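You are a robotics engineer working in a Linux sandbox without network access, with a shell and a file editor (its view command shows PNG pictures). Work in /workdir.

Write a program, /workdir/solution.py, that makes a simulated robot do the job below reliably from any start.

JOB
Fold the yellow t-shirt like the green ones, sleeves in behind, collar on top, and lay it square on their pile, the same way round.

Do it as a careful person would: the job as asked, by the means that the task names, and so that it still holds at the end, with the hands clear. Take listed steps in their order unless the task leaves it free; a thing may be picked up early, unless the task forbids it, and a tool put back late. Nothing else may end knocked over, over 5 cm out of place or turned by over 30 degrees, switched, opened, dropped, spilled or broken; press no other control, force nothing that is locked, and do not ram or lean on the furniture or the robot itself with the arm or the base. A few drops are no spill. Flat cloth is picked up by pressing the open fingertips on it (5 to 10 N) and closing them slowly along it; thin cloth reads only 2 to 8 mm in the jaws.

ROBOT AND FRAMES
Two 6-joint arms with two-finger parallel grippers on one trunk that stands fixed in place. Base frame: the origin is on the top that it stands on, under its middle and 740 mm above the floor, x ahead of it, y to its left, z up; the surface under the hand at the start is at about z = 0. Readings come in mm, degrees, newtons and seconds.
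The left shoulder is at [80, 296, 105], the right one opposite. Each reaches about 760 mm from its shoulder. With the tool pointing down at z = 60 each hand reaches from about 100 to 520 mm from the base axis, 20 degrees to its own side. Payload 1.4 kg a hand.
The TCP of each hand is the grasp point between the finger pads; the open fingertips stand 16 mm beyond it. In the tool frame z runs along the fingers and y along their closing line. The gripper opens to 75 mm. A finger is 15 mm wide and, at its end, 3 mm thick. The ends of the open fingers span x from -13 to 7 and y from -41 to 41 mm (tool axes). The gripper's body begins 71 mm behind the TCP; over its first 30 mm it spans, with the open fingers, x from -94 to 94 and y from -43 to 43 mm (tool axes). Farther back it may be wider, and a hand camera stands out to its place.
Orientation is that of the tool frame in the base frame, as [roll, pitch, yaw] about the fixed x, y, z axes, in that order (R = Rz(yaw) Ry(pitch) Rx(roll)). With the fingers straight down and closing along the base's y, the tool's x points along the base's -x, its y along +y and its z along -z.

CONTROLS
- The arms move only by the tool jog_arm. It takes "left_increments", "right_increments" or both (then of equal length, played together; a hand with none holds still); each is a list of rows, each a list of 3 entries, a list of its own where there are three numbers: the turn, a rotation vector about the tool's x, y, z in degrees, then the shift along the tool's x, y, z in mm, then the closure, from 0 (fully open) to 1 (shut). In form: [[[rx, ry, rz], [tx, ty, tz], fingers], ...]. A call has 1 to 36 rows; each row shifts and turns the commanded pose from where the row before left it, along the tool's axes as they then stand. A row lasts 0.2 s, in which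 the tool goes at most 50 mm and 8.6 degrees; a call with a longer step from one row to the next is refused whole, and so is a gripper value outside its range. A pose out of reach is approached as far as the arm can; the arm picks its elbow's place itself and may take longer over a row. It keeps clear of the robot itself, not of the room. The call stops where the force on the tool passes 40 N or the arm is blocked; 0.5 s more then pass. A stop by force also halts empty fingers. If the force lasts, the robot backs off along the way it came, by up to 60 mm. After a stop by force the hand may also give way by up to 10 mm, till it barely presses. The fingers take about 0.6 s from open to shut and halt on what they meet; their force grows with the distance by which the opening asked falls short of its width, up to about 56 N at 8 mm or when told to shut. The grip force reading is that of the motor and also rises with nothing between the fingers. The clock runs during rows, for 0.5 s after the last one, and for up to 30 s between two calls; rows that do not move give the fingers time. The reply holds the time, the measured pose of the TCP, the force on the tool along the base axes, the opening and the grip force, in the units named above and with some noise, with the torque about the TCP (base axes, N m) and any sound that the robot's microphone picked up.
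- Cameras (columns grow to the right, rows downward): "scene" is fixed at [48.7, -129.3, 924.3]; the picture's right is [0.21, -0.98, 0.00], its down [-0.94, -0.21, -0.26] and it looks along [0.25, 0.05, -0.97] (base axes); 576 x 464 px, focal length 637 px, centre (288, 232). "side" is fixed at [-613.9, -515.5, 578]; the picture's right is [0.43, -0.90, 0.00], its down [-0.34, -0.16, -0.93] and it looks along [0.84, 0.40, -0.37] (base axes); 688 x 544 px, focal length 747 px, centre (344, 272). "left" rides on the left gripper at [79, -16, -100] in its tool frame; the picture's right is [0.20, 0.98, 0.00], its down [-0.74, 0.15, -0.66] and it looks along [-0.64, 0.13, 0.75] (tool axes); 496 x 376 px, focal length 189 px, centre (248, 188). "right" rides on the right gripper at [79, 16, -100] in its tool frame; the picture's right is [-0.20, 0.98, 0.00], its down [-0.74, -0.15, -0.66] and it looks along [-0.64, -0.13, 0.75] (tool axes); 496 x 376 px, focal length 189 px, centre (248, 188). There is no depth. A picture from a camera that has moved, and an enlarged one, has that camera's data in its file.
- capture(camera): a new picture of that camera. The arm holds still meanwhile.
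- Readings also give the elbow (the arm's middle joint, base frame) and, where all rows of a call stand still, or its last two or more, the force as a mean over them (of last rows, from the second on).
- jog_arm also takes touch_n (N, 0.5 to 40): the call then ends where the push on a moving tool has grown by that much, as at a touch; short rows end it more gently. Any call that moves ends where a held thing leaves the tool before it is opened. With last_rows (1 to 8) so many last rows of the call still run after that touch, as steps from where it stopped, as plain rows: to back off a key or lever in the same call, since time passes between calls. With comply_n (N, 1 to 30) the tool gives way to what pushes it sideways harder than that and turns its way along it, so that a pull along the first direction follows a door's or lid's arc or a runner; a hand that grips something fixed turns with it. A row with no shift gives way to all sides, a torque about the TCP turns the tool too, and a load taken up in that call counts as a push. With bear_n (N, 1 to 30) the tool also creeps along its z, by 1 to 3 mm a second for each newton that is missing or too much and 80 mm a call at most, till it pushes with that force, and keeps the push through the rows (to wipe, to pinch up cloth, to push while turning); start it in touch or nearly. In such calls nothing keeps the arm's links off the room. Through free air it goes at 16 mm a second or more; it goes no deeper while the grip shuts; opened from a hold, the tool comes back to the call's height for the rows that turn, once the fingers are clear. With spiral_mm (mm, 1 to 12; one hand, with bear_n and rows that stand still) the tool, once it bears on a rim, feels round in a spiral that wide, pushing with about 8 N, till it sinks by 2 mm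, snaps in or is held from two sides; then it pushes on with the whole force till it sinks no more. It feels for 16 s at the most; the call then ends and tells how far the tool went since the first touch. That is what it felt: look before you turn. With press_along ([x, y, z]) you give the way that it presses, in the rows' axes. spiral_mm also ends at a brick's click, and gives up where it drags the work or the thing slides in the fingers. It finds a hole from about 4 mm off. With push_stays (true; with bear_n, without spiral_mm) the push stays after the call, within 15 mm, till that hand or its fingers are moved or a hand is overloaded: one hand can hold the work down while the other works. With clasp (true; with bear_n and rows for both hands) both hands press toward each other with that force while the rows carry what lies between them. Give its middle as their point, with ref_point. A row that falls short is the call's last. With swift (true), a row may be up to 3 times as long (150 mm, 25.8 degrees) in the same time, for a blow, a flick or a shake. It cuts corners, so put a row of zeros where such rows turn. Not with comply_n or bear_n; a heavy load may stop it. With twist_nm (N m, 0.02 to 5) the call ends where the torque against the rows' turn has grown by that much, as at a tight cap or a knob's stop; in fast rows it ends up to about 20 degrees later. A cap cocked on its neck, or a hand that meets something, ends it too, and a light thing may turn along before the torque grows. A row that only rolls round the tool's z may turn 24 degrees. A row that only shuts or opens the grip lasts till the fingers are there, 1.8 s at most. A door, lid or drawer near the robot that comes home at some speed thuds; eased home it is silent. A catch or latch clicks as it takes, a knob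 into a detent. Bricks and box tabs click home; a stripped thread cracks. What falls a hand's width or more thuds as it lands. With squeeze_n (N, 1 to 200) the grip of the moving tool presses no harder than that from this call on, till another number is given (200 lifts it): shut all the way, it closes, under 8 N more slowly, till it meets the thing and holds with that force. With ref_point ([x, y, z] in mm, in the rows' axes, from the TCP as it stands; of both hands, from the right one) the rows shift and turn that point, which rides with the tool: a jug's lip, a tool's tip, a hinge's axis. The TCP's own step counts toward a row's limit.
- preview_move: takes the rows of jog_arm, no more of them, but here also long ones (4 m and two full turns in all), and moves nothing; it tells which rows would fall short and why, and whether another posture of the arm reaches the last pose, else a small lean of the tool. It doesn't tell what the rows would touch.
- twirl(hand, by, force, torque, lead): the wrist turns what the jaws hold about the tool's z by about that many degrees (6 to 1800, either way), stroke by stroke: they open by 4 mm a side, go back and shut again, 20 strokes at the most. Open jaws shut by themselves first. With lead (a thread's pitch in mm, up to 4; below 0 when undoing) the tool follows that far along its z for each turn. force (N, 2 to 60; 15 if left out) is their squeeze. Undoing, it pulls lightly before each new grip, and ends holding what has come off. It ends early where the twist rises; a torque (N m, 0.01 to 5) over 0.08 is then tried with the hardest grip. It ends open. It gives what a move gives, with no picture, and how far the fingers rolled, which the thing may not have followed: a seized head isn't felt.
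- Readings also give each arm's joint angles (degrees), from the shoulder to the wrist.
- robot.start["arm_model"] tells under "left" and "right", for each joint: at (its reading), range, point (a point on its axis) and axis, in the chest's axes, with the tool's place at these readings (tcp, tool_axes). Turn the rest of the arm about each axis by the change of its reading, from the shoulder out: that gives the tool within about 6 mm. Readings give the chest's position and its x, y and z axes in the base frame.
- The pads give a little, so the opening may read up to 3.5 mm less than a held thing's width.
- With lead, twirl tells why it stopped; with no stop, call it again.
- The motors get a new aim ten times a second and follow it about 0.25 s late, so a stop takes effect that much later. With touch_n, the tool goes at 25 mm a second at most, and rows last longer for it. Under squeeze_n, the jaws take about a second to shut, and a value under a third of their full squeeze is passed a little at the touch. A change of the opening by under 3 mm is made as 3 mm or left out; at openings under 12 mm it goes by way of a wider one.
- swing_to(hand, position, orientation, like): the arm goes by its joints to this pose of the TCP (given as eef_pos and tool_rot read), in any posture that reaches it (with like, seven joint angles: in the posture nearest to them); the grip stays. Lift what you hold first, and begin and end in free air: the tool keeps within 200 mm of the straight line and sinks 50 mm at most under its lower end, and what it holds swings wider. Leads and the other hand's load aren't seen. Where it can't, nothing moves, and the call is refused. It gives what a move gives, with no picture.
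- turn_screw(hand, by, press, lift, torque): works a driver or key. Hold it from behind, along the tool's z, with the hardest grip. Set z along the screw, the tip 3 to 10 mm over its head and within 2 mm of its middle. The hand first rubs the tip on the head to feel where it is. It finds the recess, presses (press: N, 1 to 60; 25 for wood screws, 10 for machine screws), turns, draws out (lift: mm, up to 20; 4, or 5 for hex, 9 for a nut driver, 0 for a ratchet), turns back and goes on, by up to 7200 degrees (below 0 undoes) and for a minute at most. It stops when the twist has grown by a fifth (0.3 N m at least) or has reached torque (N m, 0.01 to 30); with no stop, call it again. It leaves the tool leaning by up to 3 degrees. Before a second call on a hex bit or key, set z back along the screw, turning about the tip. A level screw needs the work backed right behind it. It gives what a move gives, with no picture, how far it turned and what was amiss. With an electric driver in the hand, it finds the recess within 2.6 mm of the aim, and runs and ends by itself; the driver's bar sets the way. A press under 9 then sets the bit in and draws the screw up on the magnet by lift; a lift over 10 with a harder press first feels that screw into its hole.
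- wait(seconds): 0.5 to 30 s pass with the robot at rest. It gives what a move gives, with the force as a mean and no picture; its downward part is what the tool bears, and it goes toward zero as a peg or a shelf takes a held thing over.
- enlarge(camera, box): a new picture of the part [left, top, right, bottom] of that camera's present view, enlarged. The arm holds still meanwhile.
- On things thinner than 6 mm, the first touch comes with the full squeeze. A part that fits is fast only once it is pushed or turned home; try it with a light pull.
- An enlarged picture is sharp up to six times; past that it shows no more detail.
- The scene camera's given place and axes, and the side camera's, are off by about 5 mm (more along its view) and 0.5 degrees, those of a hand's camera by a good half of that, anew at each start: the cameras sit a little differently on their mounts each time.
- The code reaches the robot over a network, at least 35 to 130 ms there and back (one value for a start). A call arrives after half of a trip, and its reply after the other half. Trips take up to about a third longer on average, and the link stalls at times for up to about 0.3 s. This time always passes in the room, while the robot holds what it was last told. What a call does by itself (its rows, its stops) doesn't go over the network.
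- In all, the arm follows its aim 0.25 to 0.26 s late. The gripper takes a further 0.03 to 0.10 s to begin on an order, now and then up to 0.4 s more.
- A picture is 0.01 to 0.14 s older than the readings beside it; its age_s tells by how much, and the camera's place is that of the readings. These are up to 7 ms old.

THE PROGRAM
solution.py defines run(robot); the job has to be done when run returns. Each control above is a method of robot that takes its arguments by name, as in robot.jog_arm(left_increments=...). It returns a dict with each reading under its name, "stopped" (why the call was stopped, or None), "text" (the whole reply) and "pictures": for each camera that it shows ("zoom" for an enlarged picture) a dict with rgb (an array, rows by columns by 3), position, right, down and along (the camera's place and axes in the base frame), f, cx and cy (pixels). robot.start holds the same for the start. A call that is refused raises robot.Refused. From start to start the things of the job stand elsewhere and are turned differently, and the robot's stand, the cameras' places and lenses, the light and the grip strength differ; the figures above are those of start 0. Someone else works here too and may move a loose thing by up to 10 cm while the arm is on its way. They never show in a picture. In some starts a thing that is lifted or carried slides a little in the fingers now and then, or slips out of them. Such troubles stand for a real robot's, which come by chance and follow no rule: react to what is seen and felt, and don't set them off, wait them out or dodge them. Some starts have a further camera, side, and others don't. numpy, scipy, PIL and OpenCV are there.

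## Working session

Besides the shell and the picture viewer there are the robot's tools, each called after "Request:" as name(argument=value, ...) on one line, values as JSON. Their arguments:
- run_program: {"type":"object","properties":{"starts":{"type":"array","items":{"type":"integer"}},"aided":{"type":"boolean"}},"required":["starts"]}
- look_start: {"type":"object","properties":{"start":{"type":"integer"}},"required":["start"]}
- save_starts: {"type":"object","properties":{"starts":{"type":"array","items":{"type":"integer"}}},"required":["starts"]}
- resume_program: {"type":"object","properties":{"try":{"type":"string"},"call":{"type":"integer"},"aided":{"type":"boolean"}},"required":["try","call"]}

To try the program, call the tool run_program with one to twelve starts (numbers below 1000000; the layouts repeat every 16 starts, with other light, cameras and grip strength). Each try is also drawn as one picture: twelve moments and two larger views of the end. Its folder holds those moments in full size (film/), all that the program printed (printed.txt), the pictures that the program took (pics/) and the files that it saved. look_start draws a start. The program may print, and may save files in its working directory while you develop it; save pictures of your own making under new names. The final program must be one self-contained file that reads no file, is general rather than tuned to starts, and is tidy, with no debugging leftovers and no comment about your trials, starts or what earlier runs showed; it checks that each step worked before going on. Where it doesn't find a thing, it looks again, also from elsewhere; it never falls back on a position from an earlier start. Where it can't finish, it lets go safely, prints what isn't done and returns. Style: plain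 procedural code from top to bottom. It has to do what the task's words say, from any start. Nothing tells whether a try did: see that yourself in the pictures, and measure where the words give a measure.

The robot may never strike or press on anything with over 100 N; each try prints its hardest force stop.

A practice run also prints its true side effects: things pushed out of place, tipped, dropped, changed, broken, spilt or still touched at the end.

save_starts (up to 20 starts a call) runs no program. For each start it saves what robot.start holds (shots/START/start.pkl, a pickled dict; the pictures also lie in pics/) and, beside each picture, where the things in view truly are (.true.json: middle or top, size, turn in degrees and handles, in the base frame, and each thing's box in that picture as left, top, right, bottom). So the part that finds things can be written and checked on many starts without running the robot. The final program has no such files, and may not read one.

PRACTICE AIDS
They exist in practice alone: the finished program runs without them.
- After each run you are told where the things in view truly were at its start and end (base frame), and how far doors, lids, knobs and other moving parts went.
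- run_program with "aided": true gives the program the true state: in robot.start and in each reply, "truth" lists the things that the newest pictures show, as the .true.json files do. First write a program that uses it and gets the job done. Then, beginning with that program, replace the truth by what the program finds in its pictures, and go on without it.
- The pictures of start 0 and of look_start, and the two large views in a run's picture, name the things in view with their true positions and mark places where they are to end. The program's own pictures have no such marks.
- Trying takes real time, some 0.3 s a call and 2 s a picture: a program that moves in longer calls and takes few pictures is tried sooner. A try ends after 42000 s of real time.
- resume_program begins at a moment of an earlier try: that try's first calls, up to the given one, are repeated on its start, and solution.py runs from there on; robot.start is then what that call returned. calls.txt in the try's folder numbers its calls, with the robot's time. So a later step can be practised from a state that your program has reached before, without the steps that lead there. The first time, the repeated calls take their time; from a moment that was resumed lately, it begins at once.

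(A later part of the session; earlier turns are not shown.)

View /workdir/v/a.png

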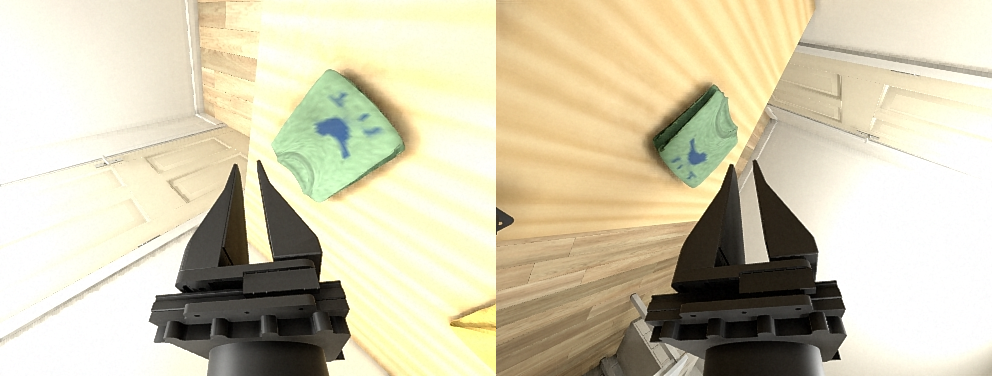

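```bash
cd /workdir && wc -l parts/*.py && cat parts/05_dev.py parts/10_arm.py
```

```text
   43 parts/05_dev.py
  243 parts/10_arm.py
  231 parts/20_hands.py
  162 parts/30_sight.py
   86 parts/40_pile.py
  167 parts/50_spread.py
   95 parts/60_fold.py
  172 parts/70_stack.py
   45 parts/80_job.py
 1244 total
CAP = 215.0
import numpy as np; np.set_printoptions(suppress=True, linewidth=250)
def log(*a):
    with open("log.txt", "a") as f:
        print(*a, file=f)


def check_paths(paths):
    if last["time"] > CAP and not room.get("capped"):
        room["capped"] = True
        raise Unfinished("time cap")
    for h, p in paths.items():
        s = slack(h, p)
        if s.min() < -2.5: log("REACH", h, s.min().round(1), p[s.argmin()].round())
    both = [paths.get(h, aim[h][None]) for h in SIDE]
    n = max(len(b) for b in both)
    g = arms_apart(*[b[np.minimum(np.arange(n), len(b) - 1)] for b in both])
    if g.min() < 0: log("ARMS", g.min().round())


def show(tag="", hands=("left", "right")):
    log(tag, last["time"], *[f"{h[0]} {measured(h)[:6].round().astype(int).tolist()} e{(measured(h)-aim[h])[:3].round().astype(int).tolist()} gap {last[h+'_finger_gap']}".replace(", ", ",") for h in hands])


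def told(r):
    for t in r.get("truth", []):
        if "yellow" in t["name"]:
            log("   truth", str([t["own_corners"], t["neck"], t["lies_open"], t["top_z"]]).replace(".0", "").replace(" ", ""))


def boxed(b):
    log("BOX", last["time"], b["middle"].round(), round(heading(b["axis"])), b["size"].round(), round(b["fill"], 2), round(b["out"]))



def variant(robot):
    xy = [(449,-400),(397,-492),(500,-366),(450,-426),(472,-367),(474,-321),(525,-378),(406,-432),(475,-325),(524,-372),(470,-387),(469,-441),(493,-341),(450,-528),(449,-374),(479,-364)]
    g = [t for t in robot.start.get("truth", []) if "green" in t["name"]]
    if not g: return 0
    c = max((t.get("centre") or t.get("middle") for t in g), key=lambda c: c[2])
    k = int(np.argmin(np.linalg.norm(np.array(xy) - c[:2], axis=1)))
    log("variant", k)
    return k
import cv2
import numpy as np
from scipy import interpolate, ndimage, optimize, spatial
from scipy.spatial.transform import Rotation as Rot

# ---------------------------------------------------------------- the arms
# A hand's pose is [x, y, z, tilt, lean, spin, closure]: the fingertips stand at x, y, z; the fingers
# tilt from straight down away from the arm's base, lean sideways, and spin about themselves.

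SIDE = {"left": 1.0, "right": -1.0}
OTHER = {"left": "right", "right": "left"}
DOWN = np.diag([-1.0, 1.0, -1.0])
UPPER_ARM, FOREARM, FOREARM_BEND = 264.0, 252.2, 13.76
WRIST, HAND, HAND_OFFSET = 74.0, 165.7, 44.5
FINGERTIPS = np.array([-3.0, 0.0, 16.0])
JOINT_LOW = np.array([-135.0, -83.0, 7.0, -84.0, 8.0, -113.0])
JOINT_HIGH = np.array([135.0, 113.0, 169.0, 84.0, 172.0, 113.0])
MAST = np.array([[0.0, 0.0, 0.0], [0.0, 0.0, 70.0], [-200.0, 0.0, 750.0]])
UP = np.array([0.0, 0.0, 1.0])

room = {"wall": (np.array([0.70, 0.714, 0.0]), 541.0)}
aim = {}
last = {}


class Unfinished(Exception):
    """The job cannot go on; the message tells why."""


def unit(v):
    return np.asarray(v, float) / max(np.linalg.norm(v), 1e-9)


def heading(v):
    return np.degrees(np.arctan2(v[1], v[0]))


def toward(degrees):
    return np.array([np.cos(np.radians(degrees)), np.sin(np.radians(degrees))])


def left_of(v):
    return np.array([-v[1], v[0]])


def wrap(degrees):
    return (degrees + 180.0) % 360.0 - 180.0


def foot(hand):
    return np.array([60.0, 300.0 * SIDE[hand], 0.0])


def reach(hand, p):
    return np.linalg.norm(p[:2] - foot(hand)[:2])


def facing(hand, p):
    p = np.asarray(p, float)
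    return np.degrees(np.arctan2(p[..., 1] - foot(hand)[1], p[..., 0] - foot(hand)[0]))


def axes_of(hand, poses):
    """Tool axes (n, 3, 3) of poses (n, 7)."""
    poses = np.atleast_2d(poses)
    wrist = Rot.from_euler("YXZ", poses[:, 3:6] * [-1, 1, -1], degrees=True)
    return (Rot.from_euler("z", facing(hand, poses)[:, None], degrees=True) * wrist).as_matrix() @ DOWN


def pose_of(hand, p, axes, closure):
    """The pose with the fingertips at p and these tool axes; or one pose for each of many axes."""
    turned = Rot.from_euler("z", -facing(hand, p), degrees=True) * Rot.from_matrix(axes @ DOWN)
    poses = np.zeros(np.shape(axes)[:-2] + (7,))
    poses[..., :3], poses[..., 3:6], poses[..., 6] = p, turned.as_euler("YXZ", degrees=True) * [-1, 1, -1], closure
    return poses


def posture(hand, poses):
    """Joint angles and the places of the arm's parts for poses (n, 7)."""
    poses = np.atleast_2d(poses)
    R = axes_of(hand, poses)
    p = poses[:, :3] - R @ FINGERTIPS
    x, z = R[:, :, 0], R[:, :, 2]
    root = foot(hand) + 105.0 * UP
    w = p - HAND_OFFSET * x - HAND * z - root
    yaw = np.arctan2(w[:, 1], w[:, 0])
    out = np.stack([np.cos(yaw), np.sin(yaw), 0 * yaw], 1)
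    pitch = np.arctan2((z * out).sum(1), z[:, 2]) % (2 * np.pi)
    r = (w * out).sum(1) - 20.0 - WRIST * np.sin(pitch)
    h = w[:, 2] - WRIST * np.cos(pitch)
    cosine = (r * r + h * h - UPPER_ARM ** 2 - FOREARM ** 2) / (2 * UPPER_ARM * FOREARM)
    bend = np.arccos(np.clip(cosine, -1, 1))
    shoulder = np.arctan2(r, h) - np.arctan2(FOREARM * np.sin(bend), UPPER_ARM + FOREARM * np.cos(bend))
    elbow = bend + np.radians(FOREARM_BEND)
    x0 = np.cos(pitch)[:, None] * out - np.sin(pitch)[:, None] * UP
    roll = np.arctan2((x * np.cross(z, x0)).sum(1), (x * x0).sum(1))
    swing = np.arccos(np.clip((z * np.cross(UP, out)).sum(1), -1, 1))
    angles = np.degrees(np.stack([yaw, shoulder, elbow, pitch - shoulder - elbow, swing, roll], 1))
    parts = {
        "shoulder": root + 20.0 * out,
        "elbow": root + (20.0 + UPPER_ARM * np.sin(shoulder))[:, None] * out + UPPER_ARM * np.cos(shoulder)[:, None] * UP,
        "wrist": root + (20.0 + r)[:, None] * out + h[:, None] * UP,
        "cuff": root + w,
        "body": p + R @ np.array([-44.0, 0.0, -90.0]),
        "camera": p + R @ np.array([79.0, -16.0 * SIDE[hand], -100.0]),
        "motor": root + w - 50.0 * x0,
        "tip": poses[:, :3],
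    }
    return angles, 200.0 * (np.interp(poses[:, 2], [60.0, 160.0], [0.80, 0.95]) - cosine), parts


def segment_distance(p, a, b):
    d = b - a
    s = np.clip(((p - a) * d).sum(-1) / (d * d).sum(-1), 0, 1)
    return np.linalg.norm(p - a - s[..., None] * d, axis=-1)


def slack(hand, poses):
    """How far poses stay inside the joints' ranges and clear of robot and room; below 0 they don't."""
    angles, stretch, parts = posture(hand, poses)
    normal, wall = room["wall"]
    gaps = [segment_distance(parts["camera"], parts["shoulder"], parts["elbow"]) - 62.0,
            np.linalg.norm(parts["camera"] - parts["shoulder"], axis=1) - 85.0,
            parts["camera"][:, 2] - 32.0, parts["body"][:, 2] - 48.0]
    for name, radius in (("tip", 22.0), ("camera", 28.0), ("body", 62.0), ("cuff", 50.0), ("motor", 45.0), ("wrist", 55.0)):
        at = parts[name]
        gaps += [wall - 10.0 - radius - at @ normal,
                 segment_distance(at, foot(hand), foot(hand) + 105.0 * UP) - 45.0 - radius,
                 segment_distance(at, MAST[0], MAST[1]) - 55.0 - radius,
                 segment_distance(at, MAST[1], MAST[2]) - 28.0 - radius]
    in_range = np.minimum(angles - JOINT_LOW, JOINT_HIGH - angles).min(1)
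    return np.minimum(np.minimum(in_range, stretch), np.min(gaps, axis=0) / 2.0)


def arm_balls(hand, poses):
    """The arm as a chain of balls: middles (n, m, 3) and radii (m)."""
    parts = posture(hand, poses)[2]
    balls = [(parts["camera"], 26.0), (parts["body"], 60.0), (parts["cuff"], 48.0), (parts["motor"], 42.0), (parts["tip"], 14.0),
             (0.5 * (parts["tip"] + parts["body"]), 38.0)]
    for a, b in (("shoulder", "elbow"), ("elbow", "wrist")):
        balls += [(parts[a] + s * (parts[b] - parts[a]) + 20.0 * UP, 48.0) for s in (0.25, 0.5, 0.75, 1.0)]
    return np.stack([b[0] for b in balls], 1), np.array([b[1] for b in balls])


def arms_apart(left, right):
    """The gap between the two arms for paired poses."""
    a, ra = arm_balls("left", left)
    b, rb = arm_balls("right", right)
    return (np.linalg.norm(a[:, :, None] - b[:, None], axis=3) - ra[:, None] - rb).min((1, 2))


def within_reach(hand, poses):
    """The poses, each with its tilt changed as little as the arm needs."""
    poses = np.array(np.atleast_2d(poses), float)
    changes = np.array(sorted(np.arange(-60.0, 121.0, 3.0), key=abs))
    tried = np.repeat(poses[:, None], len(changes), 1)
    tried[:, :, 3] += changes
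    room_left = slack(hand, tried.reshape(-1, 7)).reshape(len(poses), -1)
    return tried[np.arange(len(poses)), np.argmax(np.minimum(room_left, 0.0), axis=1)]


def plan_paths(routes, speed, start=None):
    """One pose a row for each hand, through its waypoints; the hands pass their waypoints together."""
    count = max(len(r) for r in routes.values())
    points = {h: np.array([(start or aim)[h]] + [r[min(i, len(r) - 1)] for i in range(count)], float)
              for h, r in routes.items()}
    spans = np.max([np.abs(np.diff(w, axis=0) * [1, 1, 1, 3, 3, 3, 60]).max(1) for w in points.values()], axis=0)
    marks = np.concatenate([[0.0]] + [i + np.linspace(0, 1, int(s / 12.0) + 2)[1:] for i, s in enumerate(spans)])
    fine, cost = {}, np.full(len(marks) - 1, 1e-4)
    for hand, w in points.items():
        path = within_reach(hand, np.stack([np.interp(marks, np.arange(count + 1), c) for c in w.T], 1))
        path[1:-1, 3] = ndimage.uniform_filter1d(path[:, 3], 3, mode="nearest")[1:-1]
        path[0] = w[0]
        R = Rot.from_matrix(axes_of(hand, path))
        turn = np.degrees((R[:-1].inv() * R[1:]).magnitude())
        shift = np.linalg.norm(np.diff(path[:, :3] - R.apply(FINGERTIPS), axis=0), axis=1)
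        cost = np.max([cost, shift / (0.2 * speed), turn / (8.0 if speed <= 245 else 16.0), np.abs(np.diff(path[:, 6])) / 0.34], axis=0)
        fine[hand] = path
    clock = np.concatenate([[0.0], np.cumsum(cost)])
    ticks = np.linspace(0, clock[-1], int(np.ceil(clock[-1] - 1e-6)) + 1)[1:]
    return {h: np.stack([np.interp(ticks, clock, c) for c in path.T], 1) for h, path in fine.items()}


def measured(hand):
    axes = Rot.from_euler("xyz", last[hand + "_tool_rot"], degrees=True).as_matrix()
    gap = last[hand + "_finger_gap"]
    closure = 1.0 if gap < 12.0 else opening(gap)
    return pose_of(hand, np.array(last[hand + "_eef_pos"], float) + axes @ FINGERTIPS, axes, closure)


def anchor(robot, hand):
    """Makes the commanded pose known again: the hand is sent to where it stands."""
    aim[hand] = measured(hand)
    try:
        last.update(robot.swing_to(hand=hand, position=last[hand + "_eef_pos"], orientation=last[hand + "_tool_rot"]))
    except robot.Refused as e:
        log("ANCHOR", e)  # DEV
        pass


def play(robot, paths, **options):
    """Sends the hands along paths of one pose a row. False if the robot stopped short."""
    count = max(len(p) for p in paths.values())
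    paths = {h: np.asarray(p)[np.minimum(np.arange(count), len(p) - 1)] for h, p in paths.items()}
    for first in range(0, count, 36):
        rows, swift = {}, False
        for hand, path in paths.items():
            poses = np.vstack([aim[hand], path[first:first + 36]])
            R = Rot.from_matrix(axes_of(hand, poses))
            turns = (R[:-1].inv() * R[1:]).as_rotvec(degrees=True)
            shifts = R[:-1].inv().apply(np.diff(poses[:, :3] - R.apply(FINGERTIPS), axis=0))
            swift |= bool(np.linalg.norm(turns, axis=1).max() > 8.55 or np.linalg.norm(shifts, axis=1).max() > 49.5)
            rows[hand + "_increments"] = [[t.tolist(), s.tolist(), float(np.clip(c, 0, 1))]
                                          for t, s, c in zip(turns, shifts, poses[1:, 6])]
        reply = robot.jog_arm(**rows, **options, **({"swift": True} if swift else {}))
        last.update(reply)
        for hand, path in paths.items():
            aim[hand] = np.array(path[first:first + 36][-1])
        if reply["stopped"] or any("out of reach" in key for key in reply):
            log("STOP", reply["stopped"], [str(v)[:90] for k, v in reply.items() if "out of reach" in k], [(measured(h)[:3].round().tolist(), last[h + "_force"]) for h in paths])  # DEV
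            for hand in paths:
                anchor(robot, hand)
            return False
    return True


def move(robot, routes, speed=240.0, rest=0, **options):
    paths = plan_paths(routes, speed)
    check_paths(paths)  # DEV
    return play(robot, {h: np.vstack([p] + [p[-1:]] * rest) for h, p in paths.items()}, **options)


def changed(pose, xy=None, z=None, tilt=None, lean=None, spin=None, closure=None):
    """A copy of a pose with some of its values replaced."""
    pose = np.array(pose, float)
    for where, value in ((slice(0, 2), xy), (2, z), (3, tilt), (4, lean), (5, spin), (6, closure)):
        if value is not None:
            pose[where] = value
    return pose


def opening(mm):
    return 1.0 - mm / 75.0
```

```bash
cd /workdir && cat parts/20_hands.py parts/30_sight.py
```

```text
# ---------------------------------------------------------------- handling cloth

ELBOW_ROOM = 36.0


def parked(hand):
    """A pose that leaves the table free for the scene camera."""
    return np.array([*{"left": (60.0, 480.0), "right": (130.0, -510.0)}[hand], 110.0, 0.0, 0.0, 0.0, opening(40)])


def ready(hand):
    """The pose by way of which a hand leaves its parking place and returns to it."""
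    return changed(parked(hand), xy=foot(hand)[:2] + [190.0, -20.0 * SIDE[hand]], z=130.0)


def grip_choices(hand, xy, closing, leeway=0.0, z=0.0, roll=0.0):
    """Poses that pinch at a point along a heading, as (cost, pose), best first."""
    ways = np.array([(closing + half + turn, tilt, lean + (roll if half else -roll), abs(turn), abs(lean))
                     for half in (0.0, 180.0) for turn in np.arange(-leeway, leeway + 1.0, 15.0)
                     for tilt in np.arange(-60.0, 61.0, 5.0) for lean in (0.0, -10.0, 10.0, -20.0, 20.0)])
    axes = Rot.from_euler("ZYX", np.stack([ways[:, 0] - 90.0, -ways[:, 1], ways[:, 2]], 1), degrees=True).as_matrix() @ DOWN
    poses = pose_of(hand, np.array([xy[0], xy[1], z]), axes, 0.0)
    out = 10.0 * unit(xy - foot(hand)[:2])
    fits = np.min([slack(hand, poses + [*step, 0, 0, 0, 0]) for step in ((0, 0, 0), (*out, 30), (*-out, 30))], axis=0) >= 0
    radial = np.abs(np.sin(np.radians(poses[:, 5]))) * max(reach(hand, xy) - 380.0, 0.0)
    cost = np.abs(ways[:, 1]) + 4.0 * ways[:, 4] + 0.35 * ways[:, 3] + 0.04 * np.abs(poses[:, 5]) + 0.4 * radial
    return [(cost[i], poses[i]) for i in np.argsort(cost) if fits[i]]


def holds(hand):
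    return 0.8 < last[hand + "_finger_gap"] < 25.0 and aim[hand][6] > 0.99


def route_to(hand, pose, clear):
    """Waypoints through free air to a pose."""
    route = [changed(aim[hand], z=max(aim[hand][2], clear))]
    if SIDE[hand] * (aim[hand][1] - foot(hand)[1]) > 60.0 and aim[hand][0] < 200.0:
        route.append(changed(ready(hand), spin=0.4 * pose[5], closure=pose[6]))
    return route + [changed(pose, z=max(pose[2], clear)), pose]


def give_of(hand, xy):
    """How far beyond the fingertips the soft arm has to be sent to press with about 7 N."""
    return 13.0 + 0.04 * max(reach(hand, xy) - 240.0, 0.0)


def droop_of(hand, xy):
    """How much lower than they read the fingertips of a far stretched arm may stand."""
    return 0.12 * max(reach(hand, xy) - 430.0, 0.0)


def closing_line(hand, pose, way):
    """The level direction in which the fingers close, the one of its two senses that lies nearer to way."""
    line = unit(axes_of(hand, pose)[0, :2, 1])
    return line if line @ way > 0 else -line


def pinch(robot, grips, inward=None, depth=20.0, gap=36.0, clear=75.0, press=True):
    """Presses the open fingertips on the cloth and closes them. grips: hand -> pose.

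    With inward (hand -> direction) a hand takes an edge: its camera sets one finger about depth inside that edge,
    and the hand moves as it closes, so that this finger stands still.
    Returns the holds: for each hand its pose and how far inside the edge it has closed."""
    lines = {h: closing_line(h, g, inward[h]) if inward else np.zeros(2) for h, g in grips.items()}
    starts = {h: changed(g, g[:2] - 0.5 * gap * lines[h], closure=opening(gap)) for h, g in grips.items()}
    hovers = {h: changed(s, z=s[2] + 20.0 + droop_of(h, s)) for h, s in starts.items()}
    routes = {h: route_to(h, hover, starts[h][2] + clear) for h, hover in hovers.items()}
    longest = max(len(r) for r in routes.values())
    if not move(robot, {h: r[:1] * (longest - len(r)) + r for h, r in routes.items()}, speed=300.0):
        return {}
    show("  hover", grips)  # DEV
    lows = {h: changed(s, s[:2] - 0.5 * np.clip(measured(h)[:2] - s[:2], -12.0, 12.0),
                       s[2] + (7.0 - 0.8 * give_of(h, s) + 0.5 * droop_of(h, s) if press else 0.0)) for h, s in starts.items()}
    play(robot, {h: np.array([0.5 * (hovers[h] + low), low, low]) for h, low in lows.items()})
    depths, astray = dict.fromkeys(grips, depth), list(inward or ())
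    for moves_left in (2, 1, 0):
        paths = {}
        for hand in astray:
            inside = edge_under(robot.capture(camera=hand)["pictures"][hand], measured(hand)[:3], lines[hand])
            depths[hand] = depth if inside is None else inside + 0.5 * gap
            log("  edge", hand, inside, measured(hand)[:3].round())  # DEV
            if abs(depth - depths[hand]) > 7.0 and moves_left:
                top = max(hovers[hand][2], measured(hand)[2] + 16.0)
                lifted = changed(lows[hand], z=top)
                lows[hand] = changed(lows[hand], lows[hand][:2] + np.clip(depth - depths[hand], -25.0, 25.0) * lines[hand])
                over = changed(lows[hand], z=top)
                paths[hand] = np.array([lifted, lifted, over, 0.5 * (over + lows[hand]), lows[hand], lows[hand]])
        astray = list(paths)
        if paths:
            play(robot, paths)
    held, paths = {}, {}
    for hand, grip in grips.items():
        at, slide = measured(hand), 0.5 * gap * lines[hand]
        held[hand] = changed(grip, at[:2] + slide, at[2], closure=1.0), np.clip(depths[hand], depth - 10.0, depth + 10.0)
        deeper = max(aim[hand][2] - at[2] + give_of(hand, at), 3.0) if press else 0.0
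        pressed = changed(aim[hand], aim[hand][:2] - 0.7 * deeper * unit(at[:2] - foot(hand)[:2]), aim[hand][2] - deeper)
        paths[hand] = pressed, changed(pressed, pressed[:2] + slide, pressed[2] - 2.0, closure=1.0)
    for _ in range(3):
        pressed = {h: changed(p[0], closure=aim[h][6]) for h, p in paths.items()}
        if play(robot, {h: np.vstack([0.5 * (aim[h] + pressed[h]), np.linspace(pressed[h], p[1], 6), p[1]]) for h, p in paths.items()}):
            break
    show("  pinch", grips)  # DEV
    return held


def take_hold(robot, grips, inward, at_edge=True, depth=20.0, gap=36.0):
    """Pinches, and again farther in with a hand that stays empty. Returns the holds, or None."""
    if grips is None:
        log("NO GRIP")  # DEV
        return None
    held = {}
    for extra in (0.0, 8.0):
        empty = {h: changed(g, g[:2] + extra * inward[h]) for h, g in grips.items() if not holds(h)}
        if extra:
            move(robot, {h: [changed(aim[h], z=grips[h][2] + 50.0, closure=opening(30.0))] for h in empty})
        held.update(pinch(robot, empty, {h: inward[h] for h in empty} if at_edge else None, depth + extra, gap + extra, 50.0 if extra else 75.0))
        if all(holds(hand) for hand in grips):
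            return held
    let_go(robot)
    return None


def carry(robot, routes, speed, rest=0):
    """Moves hands that hold cloth. If one loses it or is stopped, both set it down and the answer is False."""
    if move(robot, routes, speed, rest) and all(holds(hand) for hand in routes):
        return True
    let_go(robot)
    return False


def held_at(hand, xy, z):
    """The pose of a hand that holds cloth at a point, as upright as it can."""
    return changed(aim[hand], xy, z, tilt=min(aim[hand][3], 20.0), lean=0.0)


def is_parked(hand):
    return np.linalg.norm(aim[hand][:3] - parked(hand)[:3]) < 1.0


def park(robot, leads):
    """Sends hands to their parking places by way of leads (hand -> waypoints); one by one if they are stopped."""
    routes = {h: lead + [ready(h), parked(h)] for h, lead in leads.items() if not is_parked(h)}
    if not routes or move(robot, routes, speed=300.0):
        return
    for hand in 2 * list(routes):
        clear = changed(aim[hand], aim[hand][:2] + 0.25 * (ready(hand)[:2] - aim[hand][:2]), max(aim[hand][2], 100.0) + 20.0)
        if is_parked(hand) or move(robot, {hand: [clear, ready(hand), parked(hand)]}):
            continue
        axes = axes_of(hand, ready(hand))[0]
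        try:
            last.update(robot.swing_to(hand=hand, position=(ready(hand)[:3] - axes @ FINGERTIPS).tolist(),
                                       orientation=Rot.from_matrix(axes).as_euler("xyz", degrees=True).tolist()))
            aim[hand] = changed(ready(hand), closure=aim[hand][6])
        except robot.Refused:
            continue


def let_go(robot, away=None, gap=24.0, hands=tuple(SIDE), stay=False):
    """Lowers what the hands hold, opens them, strokes the cloth out along away (hand -> step) and parks them."""
    shut = [hand for hand in hands if aim[hand][6] > 0.9]
    high = [hand for hand in shut if holds(hand) and aim[hand][2] > 90.0]
    if high:
        move(robot, {h: [changed(aim[h], z=70.0)] for h in high})
    if shut:
        play(robot, {h: np.array([changed(aim[h], z=aim[h][2] + k, closure=opening(gap)) for k in (0.6, 1.2, 1.8)]) for h in shut})
    leads = {h: 2 * [changed(aim[h], z=max(aim[h][2], 110.0))] for h in hands}
    for hand in shut:
        off = aim[hand][:2] + (away[hand] if away else 0.0)
        leads[hand] = [changed(aim[hand], off, aim[hand][2] + 25.0, closure=opening(gap)),
                       changed(aim[hand], off + 15.0 * unit(ready(hand)[:2] - off), aim[hand][2] + 80.0, closure=opening(gap))]
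    if stay:
        move(robot, leads, speed=300.0)
    else:
        park(robot, leads)


def carried(hand, grip, xy, z, upright=1.0, turn=0.0):
    """The pose of a hand that has carried its hold elsewhere, turned it, and come so much of the way upright."""
    spin = grip[5] + wrap(facing(hand, xy) - facing(hand, grip)) - turn
    return changed(grip, xy, z, (1.0 - upright) * grip[3], (1.0 - upright) * grip[4], spin, 1.0)


def grips_for(wishes, z=0.0):
    """The best poses to pinch with, or None. wishes: hand -> (point, closing heading, leeway, point to go on to)."""
    choices = {}
    for hand, (xy, closing, leeway, to) in wishes.items():
        found = grip_choices(hand, np.asarray(xy, float), closing, leeway, z)[:200]
        if found and to is not None:
            ends = within_reach(hand, [carried(hand, grip, to, z + 20.0) for _, grip in found])
            found = [choice for choice, room_left in zip(found, slack(hand, ends)) if room_left >= 0]
        if not found:
            return None
        choices[hand] = found[:100]
    if len(choices) == 1:
        return {hand: found[0][1] for hand, found in choices.items()}
    pairs = sorted(((a + b, left, right) for a, left in choices["left"] for b, right in choices["right"]), key=lambda p: p[0])
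    clear = arms_apart(np.array([p[1] for p in pairs]), np.array([p[2] for p in pairs])) >= ELBOW_ROOM
    return dict(zip(SIDE, pairs[np.argmax(clear)][1:])) if clear.any() else None


def leaned_apart(routes):
    """Routes of both hands, with the hands leaned away from each other where they come close."""
    result = {hand: [] for hand in SIDE}
    for poses in zip(routes["left"], routes["right"]):
        hinge = np.array([*left_of(unit(poses[0][:2] - poses[1][:2])), 0.0])
        tried = []
        for hand, pose in zip(SIDE, poses):
            leans = Rot.from_rotvec(np.outer(np.arange(0.0, 41.0, 5.0), SIDE[hand] * hinge), degrees=True)
            tried.append(within_reach(hand, pose_of(hand, pose[:3], leans.as_matrix() @ axes_of(hand, pose)[0], pose[6])))
        best = np.argmax(np.minimum(arms_apart(*tried), ELBOW_ROOM))
        for hand, options in zip(SIDE, tried):
            result[hand].append(options[best])
    return result


def tipped(hand, pose, way, degrees):
    """The pose with the hand's body leaned toward a level direction."""
    turn = Rot.from_rotvec(degrees * np.array([*left_of(unit(way)), 0.0]), degrees=True)
    return pose_of(hand, pose[:3], turn.as_matrix() @ axes_of(hand, pose)[0], pose[6])


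def arc(hand, hold, step, end, rise=0.42, tip=0.0):
    """Waypoints that carry a held edge over by a step; the hand ends higher by end and leaned that way by tip."""
    lift = 0.5 * give_of(hand, hold)
    route = [changed(hold, z=hold[2] + lift)]
    for s in np.linspace(0.0, 1.0, 7)[1:]:
        z = hold[2] + lift + (end - lift) * s + rise * np.linalg.norm(step) * np.sin(np.pi * s)
        route.append(tipped(hand, carried(hand, hold, hold[:2] + (0.5 - 0.5 * np.cos(np.pi * s)) * step, z, s), step, tip * s))
    return route


# ---------------------------------------------------------------- seeing
# Pictures are redrawn as seen from straight above, on one grid over the table.

CELL = 2.0
GRID = np.stack(np.meshgrid(np.arange(-160.0, 800.0, CELL), np.arange(-760.0, 620.0, CELL), indexing="ij"), -1)


def project(picture, points):
    """Pixel (column, row) and depth of points (..., 3)."""
    d = np.asarray(points, float) - picture["position"]
    depth = d @ np.asarray(picture["along"], float)
    scale = picture["f"] / np.maximum(depth, 1.0)
    return np.stack([picture["cx"] + scale * (d @ np.asarray(picture["right"], float)),
                     picture["cy"] + scale * (d @ np.asarray(picture["down"], float))], -1), depth


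def sample(picture, xy, z):
    """The picture's colours at places (rows, columns, 2) of a level plane, and which of them it shows."""
    pixels, depth = project(picture, np.concatenate([xy, np.full(xy.shape[:2] + (1,), float(z))], -1))
    rgb = np.asarray(picture["rgb"], np.float32)
    shown = (depth > 20.0) & (pixels > 1.0).all(-1) & (pixels < np.array(rgb.shape[1::-1]) - 1.0).all(-1)
    pixels = np.clip(pixels - 0.5, -5.0, 5000.0).astype(np.float32)
    return cv2.remap(cv2.GaussianBlur(rgb, (0, 0), 0.8), pixels[..., 0], pixels[..., 1], cv2.INTER_LINEAR), shown


def tints(colours):
    """How yellow and how green colours are, whatever their brightness."""
    r, g, b = np.moveaxis(np.log(colours + 4.0), -1, 0)
    return (g - b) - 0.6 * (r - g), g - r


def largest_patch(mask):
    labels, count = ndimage.label(ndimage.binary_opening(mask, iterations=1))
    if not count:
        return np.zeros_like(mask)
    return ndimage.binary_fill_holes(labels == 1 + np.argmax(np.bincount(labels.ravel())[1:]))


def yellow_mask(colours, shown):
    """Where the yellow cloth is, told from the bare table round it."""
    yellow, green = tints(colours)
    lit = shown & (colours.max(-1) > 0.3 * np.percentile(colours.max(-1)[shown], 80))
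    warm = lit & (green < -0.03)
    if warm.sum() < 200:
        return np.zeros_like(shown)
    table, cloth = np.percentile(yellow[warm], [20.0, 99.0])
    if cloth - table < 0.2:
        return np.zeros_like(shown)
    for _ in range(3):
        mask = largest_patch(shown & (green < 0.0) & (colours.max(-1) > 25.0) & (yellow > 0.5 * (table + cloth)))
        rim = ndimage.binary_dilation(mask, iterations=12) & ~ndimage.binary_dilation(mask, iterations=3) & warm
        if mask.sum() < 50 or rim.sum() < 50:
            break
        table, cloth = np.median(yellow[rim]), np.median(yellow[mask])
    return mask


def outline_of(mask):
    contour = max(cv2.findContours(mask.astype(np.uint8), cv2.RETR_EXTERNAL, cv2.CHAIN_APPROX_NONE)[0], key=len)[:, 0]
    return GRID[contour[:, 1], contour[:, 0]]


def on_table(xy):
    normal, wall = room["wall"]
    return (xy @ normal[:2] < wall - 3.0) & (xy @ normal[:2] > -240.0)


def shirt_in(picture, z=4.0):
    colours, shown = sample(picture, GRID, z)
    mask = yellow_mask(colours, shown & on_table(GRID))
    if mask.sum() * CELL ** 2 < 4000.0:
        return None
    printed = ndimage.binary_opening(mask & (colours[..., 2] > colours[..., 0] + 3.0))
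    return {"points": GRID[mask], "outline": outline_of(mask), "area": mask.sum() * CELL ** 2, "print": GRID[printed]}


def edges_along(points, origin, axis, stations):
    """The cloth's right and left edges (offsets to the left of an axis) at stations along that axis."""
    along, across = (points - origin) @ axis, (points - origin) @ left_of(axis)
    slices = [across[np.abs(along - v) <= 2.5] for v in stations]
    return np.array([(s.min(), s.max()) if len(s) else (np.nan, np.nan) for s in slices])


def body_frame(shirt, axis):
    """The middle of the hem, the direction to the collar, the width and the length of a shirt that lies flat."""
    points = shirt["points"]
    hem = points.mean(0)
    for _ in range(3):
        hem = hem + axis * np.percentile((points - hem) @ axis, 1.0)
        stations = np.arange(35.0, 230.0, 8.0)
        edges = edges_along(points, hem, axis, stations)
        seen = np.isfinite(edges[:, 0])
        slope, offset = np.polyfit(stations[seen], edges[seen].mean(1), 1)
        hem, axis = hem + offset * left_of(axis), unit(axis + slope * left_of(axis))
    ends = edges_along(points, hem, -left_of(axis), np.arange(-60.0, 61.0, 10.0))
    start = np.nanmedian(ends[:, 0])
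    return {"hem": hem + start * axis, "axis": axis, "width": np.nanmedian(edges[:, 1] - edges[:, 0]) + CELL,
            "length": np.nanpercentile(ends[:, 1], 75) - start + CELL}


def box_of(shirt, axis):
    """The rectangle that a folded shirt fills, with how fully it does and how far anything sticks out of it."""
    origin = shirt["points"].mean(0)
    best = None
    for turn in np.arange(-24.0, 25.0, 1.0):
        way = toward(heading(axis) + turn)
        frame = np.array([way, left_of(way)])
        local = (shirt["points"] - origin) @ frame.T
        low, high = np.percentile(local, [1.5, 98.5], axis=0)
        size = (high - low) / 0.97
        if best is None or size.prod() < best["size"].prod():
            best = {"middle": origin + 0.5 * (low + high) @ frame, "axis": way, "size": size, "fill": shirt["area"] / size.prod(),
                    "out": (np.abs(local - 0.5 * (low + high)) - 0.5 * size).max()}
    return best


def edge_under(picture, tips, inward):
    """How far inside the cloth's edge the point between the fingertips stands, along inward; None if no edge shows."""
    steps = np.arange(-62.0, 62.5, 1.0)
    near = left_of(inward) * np.sign(left_of(inward) @ (np.asarray(picture["position"], float)[:2] - tips[:2]))
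    colours, _ = sample(picture, tips[:2] + steps[None, :, None] * inward + np.arange(6.0, 15.0, 2.0)[:, None, None] * near, tips[2] + 2.0)
    yellow = np.median(tints(colours)[0], axis=0)
    yellow = np.clip(yellow, *np.percentile(yellow, [20.0, 80.0]))
    rise = np.convolve(yellow, np.repeat([1.0, -1.0], 12) / 12.0, "valid")
    return -(steps[np.argmax(rise)] + 11.5) if rise.max() > 0.1 else None


def plate_seen(picture, hand):
    """Where the inner end of an arm's base plate seems to be, and where it is; None if it is out of view."""
    x, y = np.meshgrid(np.arange(-25.0, 145.5, 0.5), np.arange(145.0, 265.5, 0.5), indexing="ij")
    plate = (np.abs(x - foot(hand)[0]) < 35.0) & (y > 200.0)
    colours, shown = sample(picture, np.stack([x, SIDE[hand] * y], -1)[50:-50, 50:-50], 2.0)
    if shown.mean() < 0.3:
        return None
    dark, bright = np.percentile(colours.sum(-1)[shown], [3.0, 80.0])
    vote = shown * np.clip(4.0 * (0.5 * (dark + bright) - colours.sum(-1)) / (bright - dark + 1.0), -1.0, 1.0)
    fit = cv2.matchTemplate(2.0 * plate.astype(np.float32) - 1.0, vote.astype(np.float32), cv2.TM_CCORR) / np.abs(vote).sum()
    if fit.max() < 0.8:
        return None
    shift = 25.0 - 0.5 * np.array(np.unravel_index(np.argmax(fit), fit.shape))
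    place = np.array([foot(hand)[0], 200.0 * SIDE[hand], 2.0])
    return place + [shift[0], SIDE[hand] * shift[1], 0.0], place


def remounted(picture, error):
    """The picture with its camera shifted (mm) and turned (degrees) by error."""
    turn = Rot.from_rotvec(error[3:], degrees=True)
    axes = {k: turn.apply(np.array(picture[k], float)) for k in ("right", "down", "along")}
    return {**picture, **axes, "position": np.asarray(picture["position"], float) + error[:3]}


def scene_error(picture):
    """How the scene camera sits on its mount, judged by the robot's own base plates."""
    marks = [mark for mark in (plate_seen(picture, hand) for hand in SIDE) if mark]

    def misfit(error):
        pixels = [project(remounted(picture, error), true)[0] - project(picture, seen)[0] for seen, true in marks]
        return np.concatenate(pixels + [error / [5.0, 5.0, 8.0, 0.5, 0.5, 0.5]])

    return optimize.least_squares(misfit, np.zeros(6)).x
```

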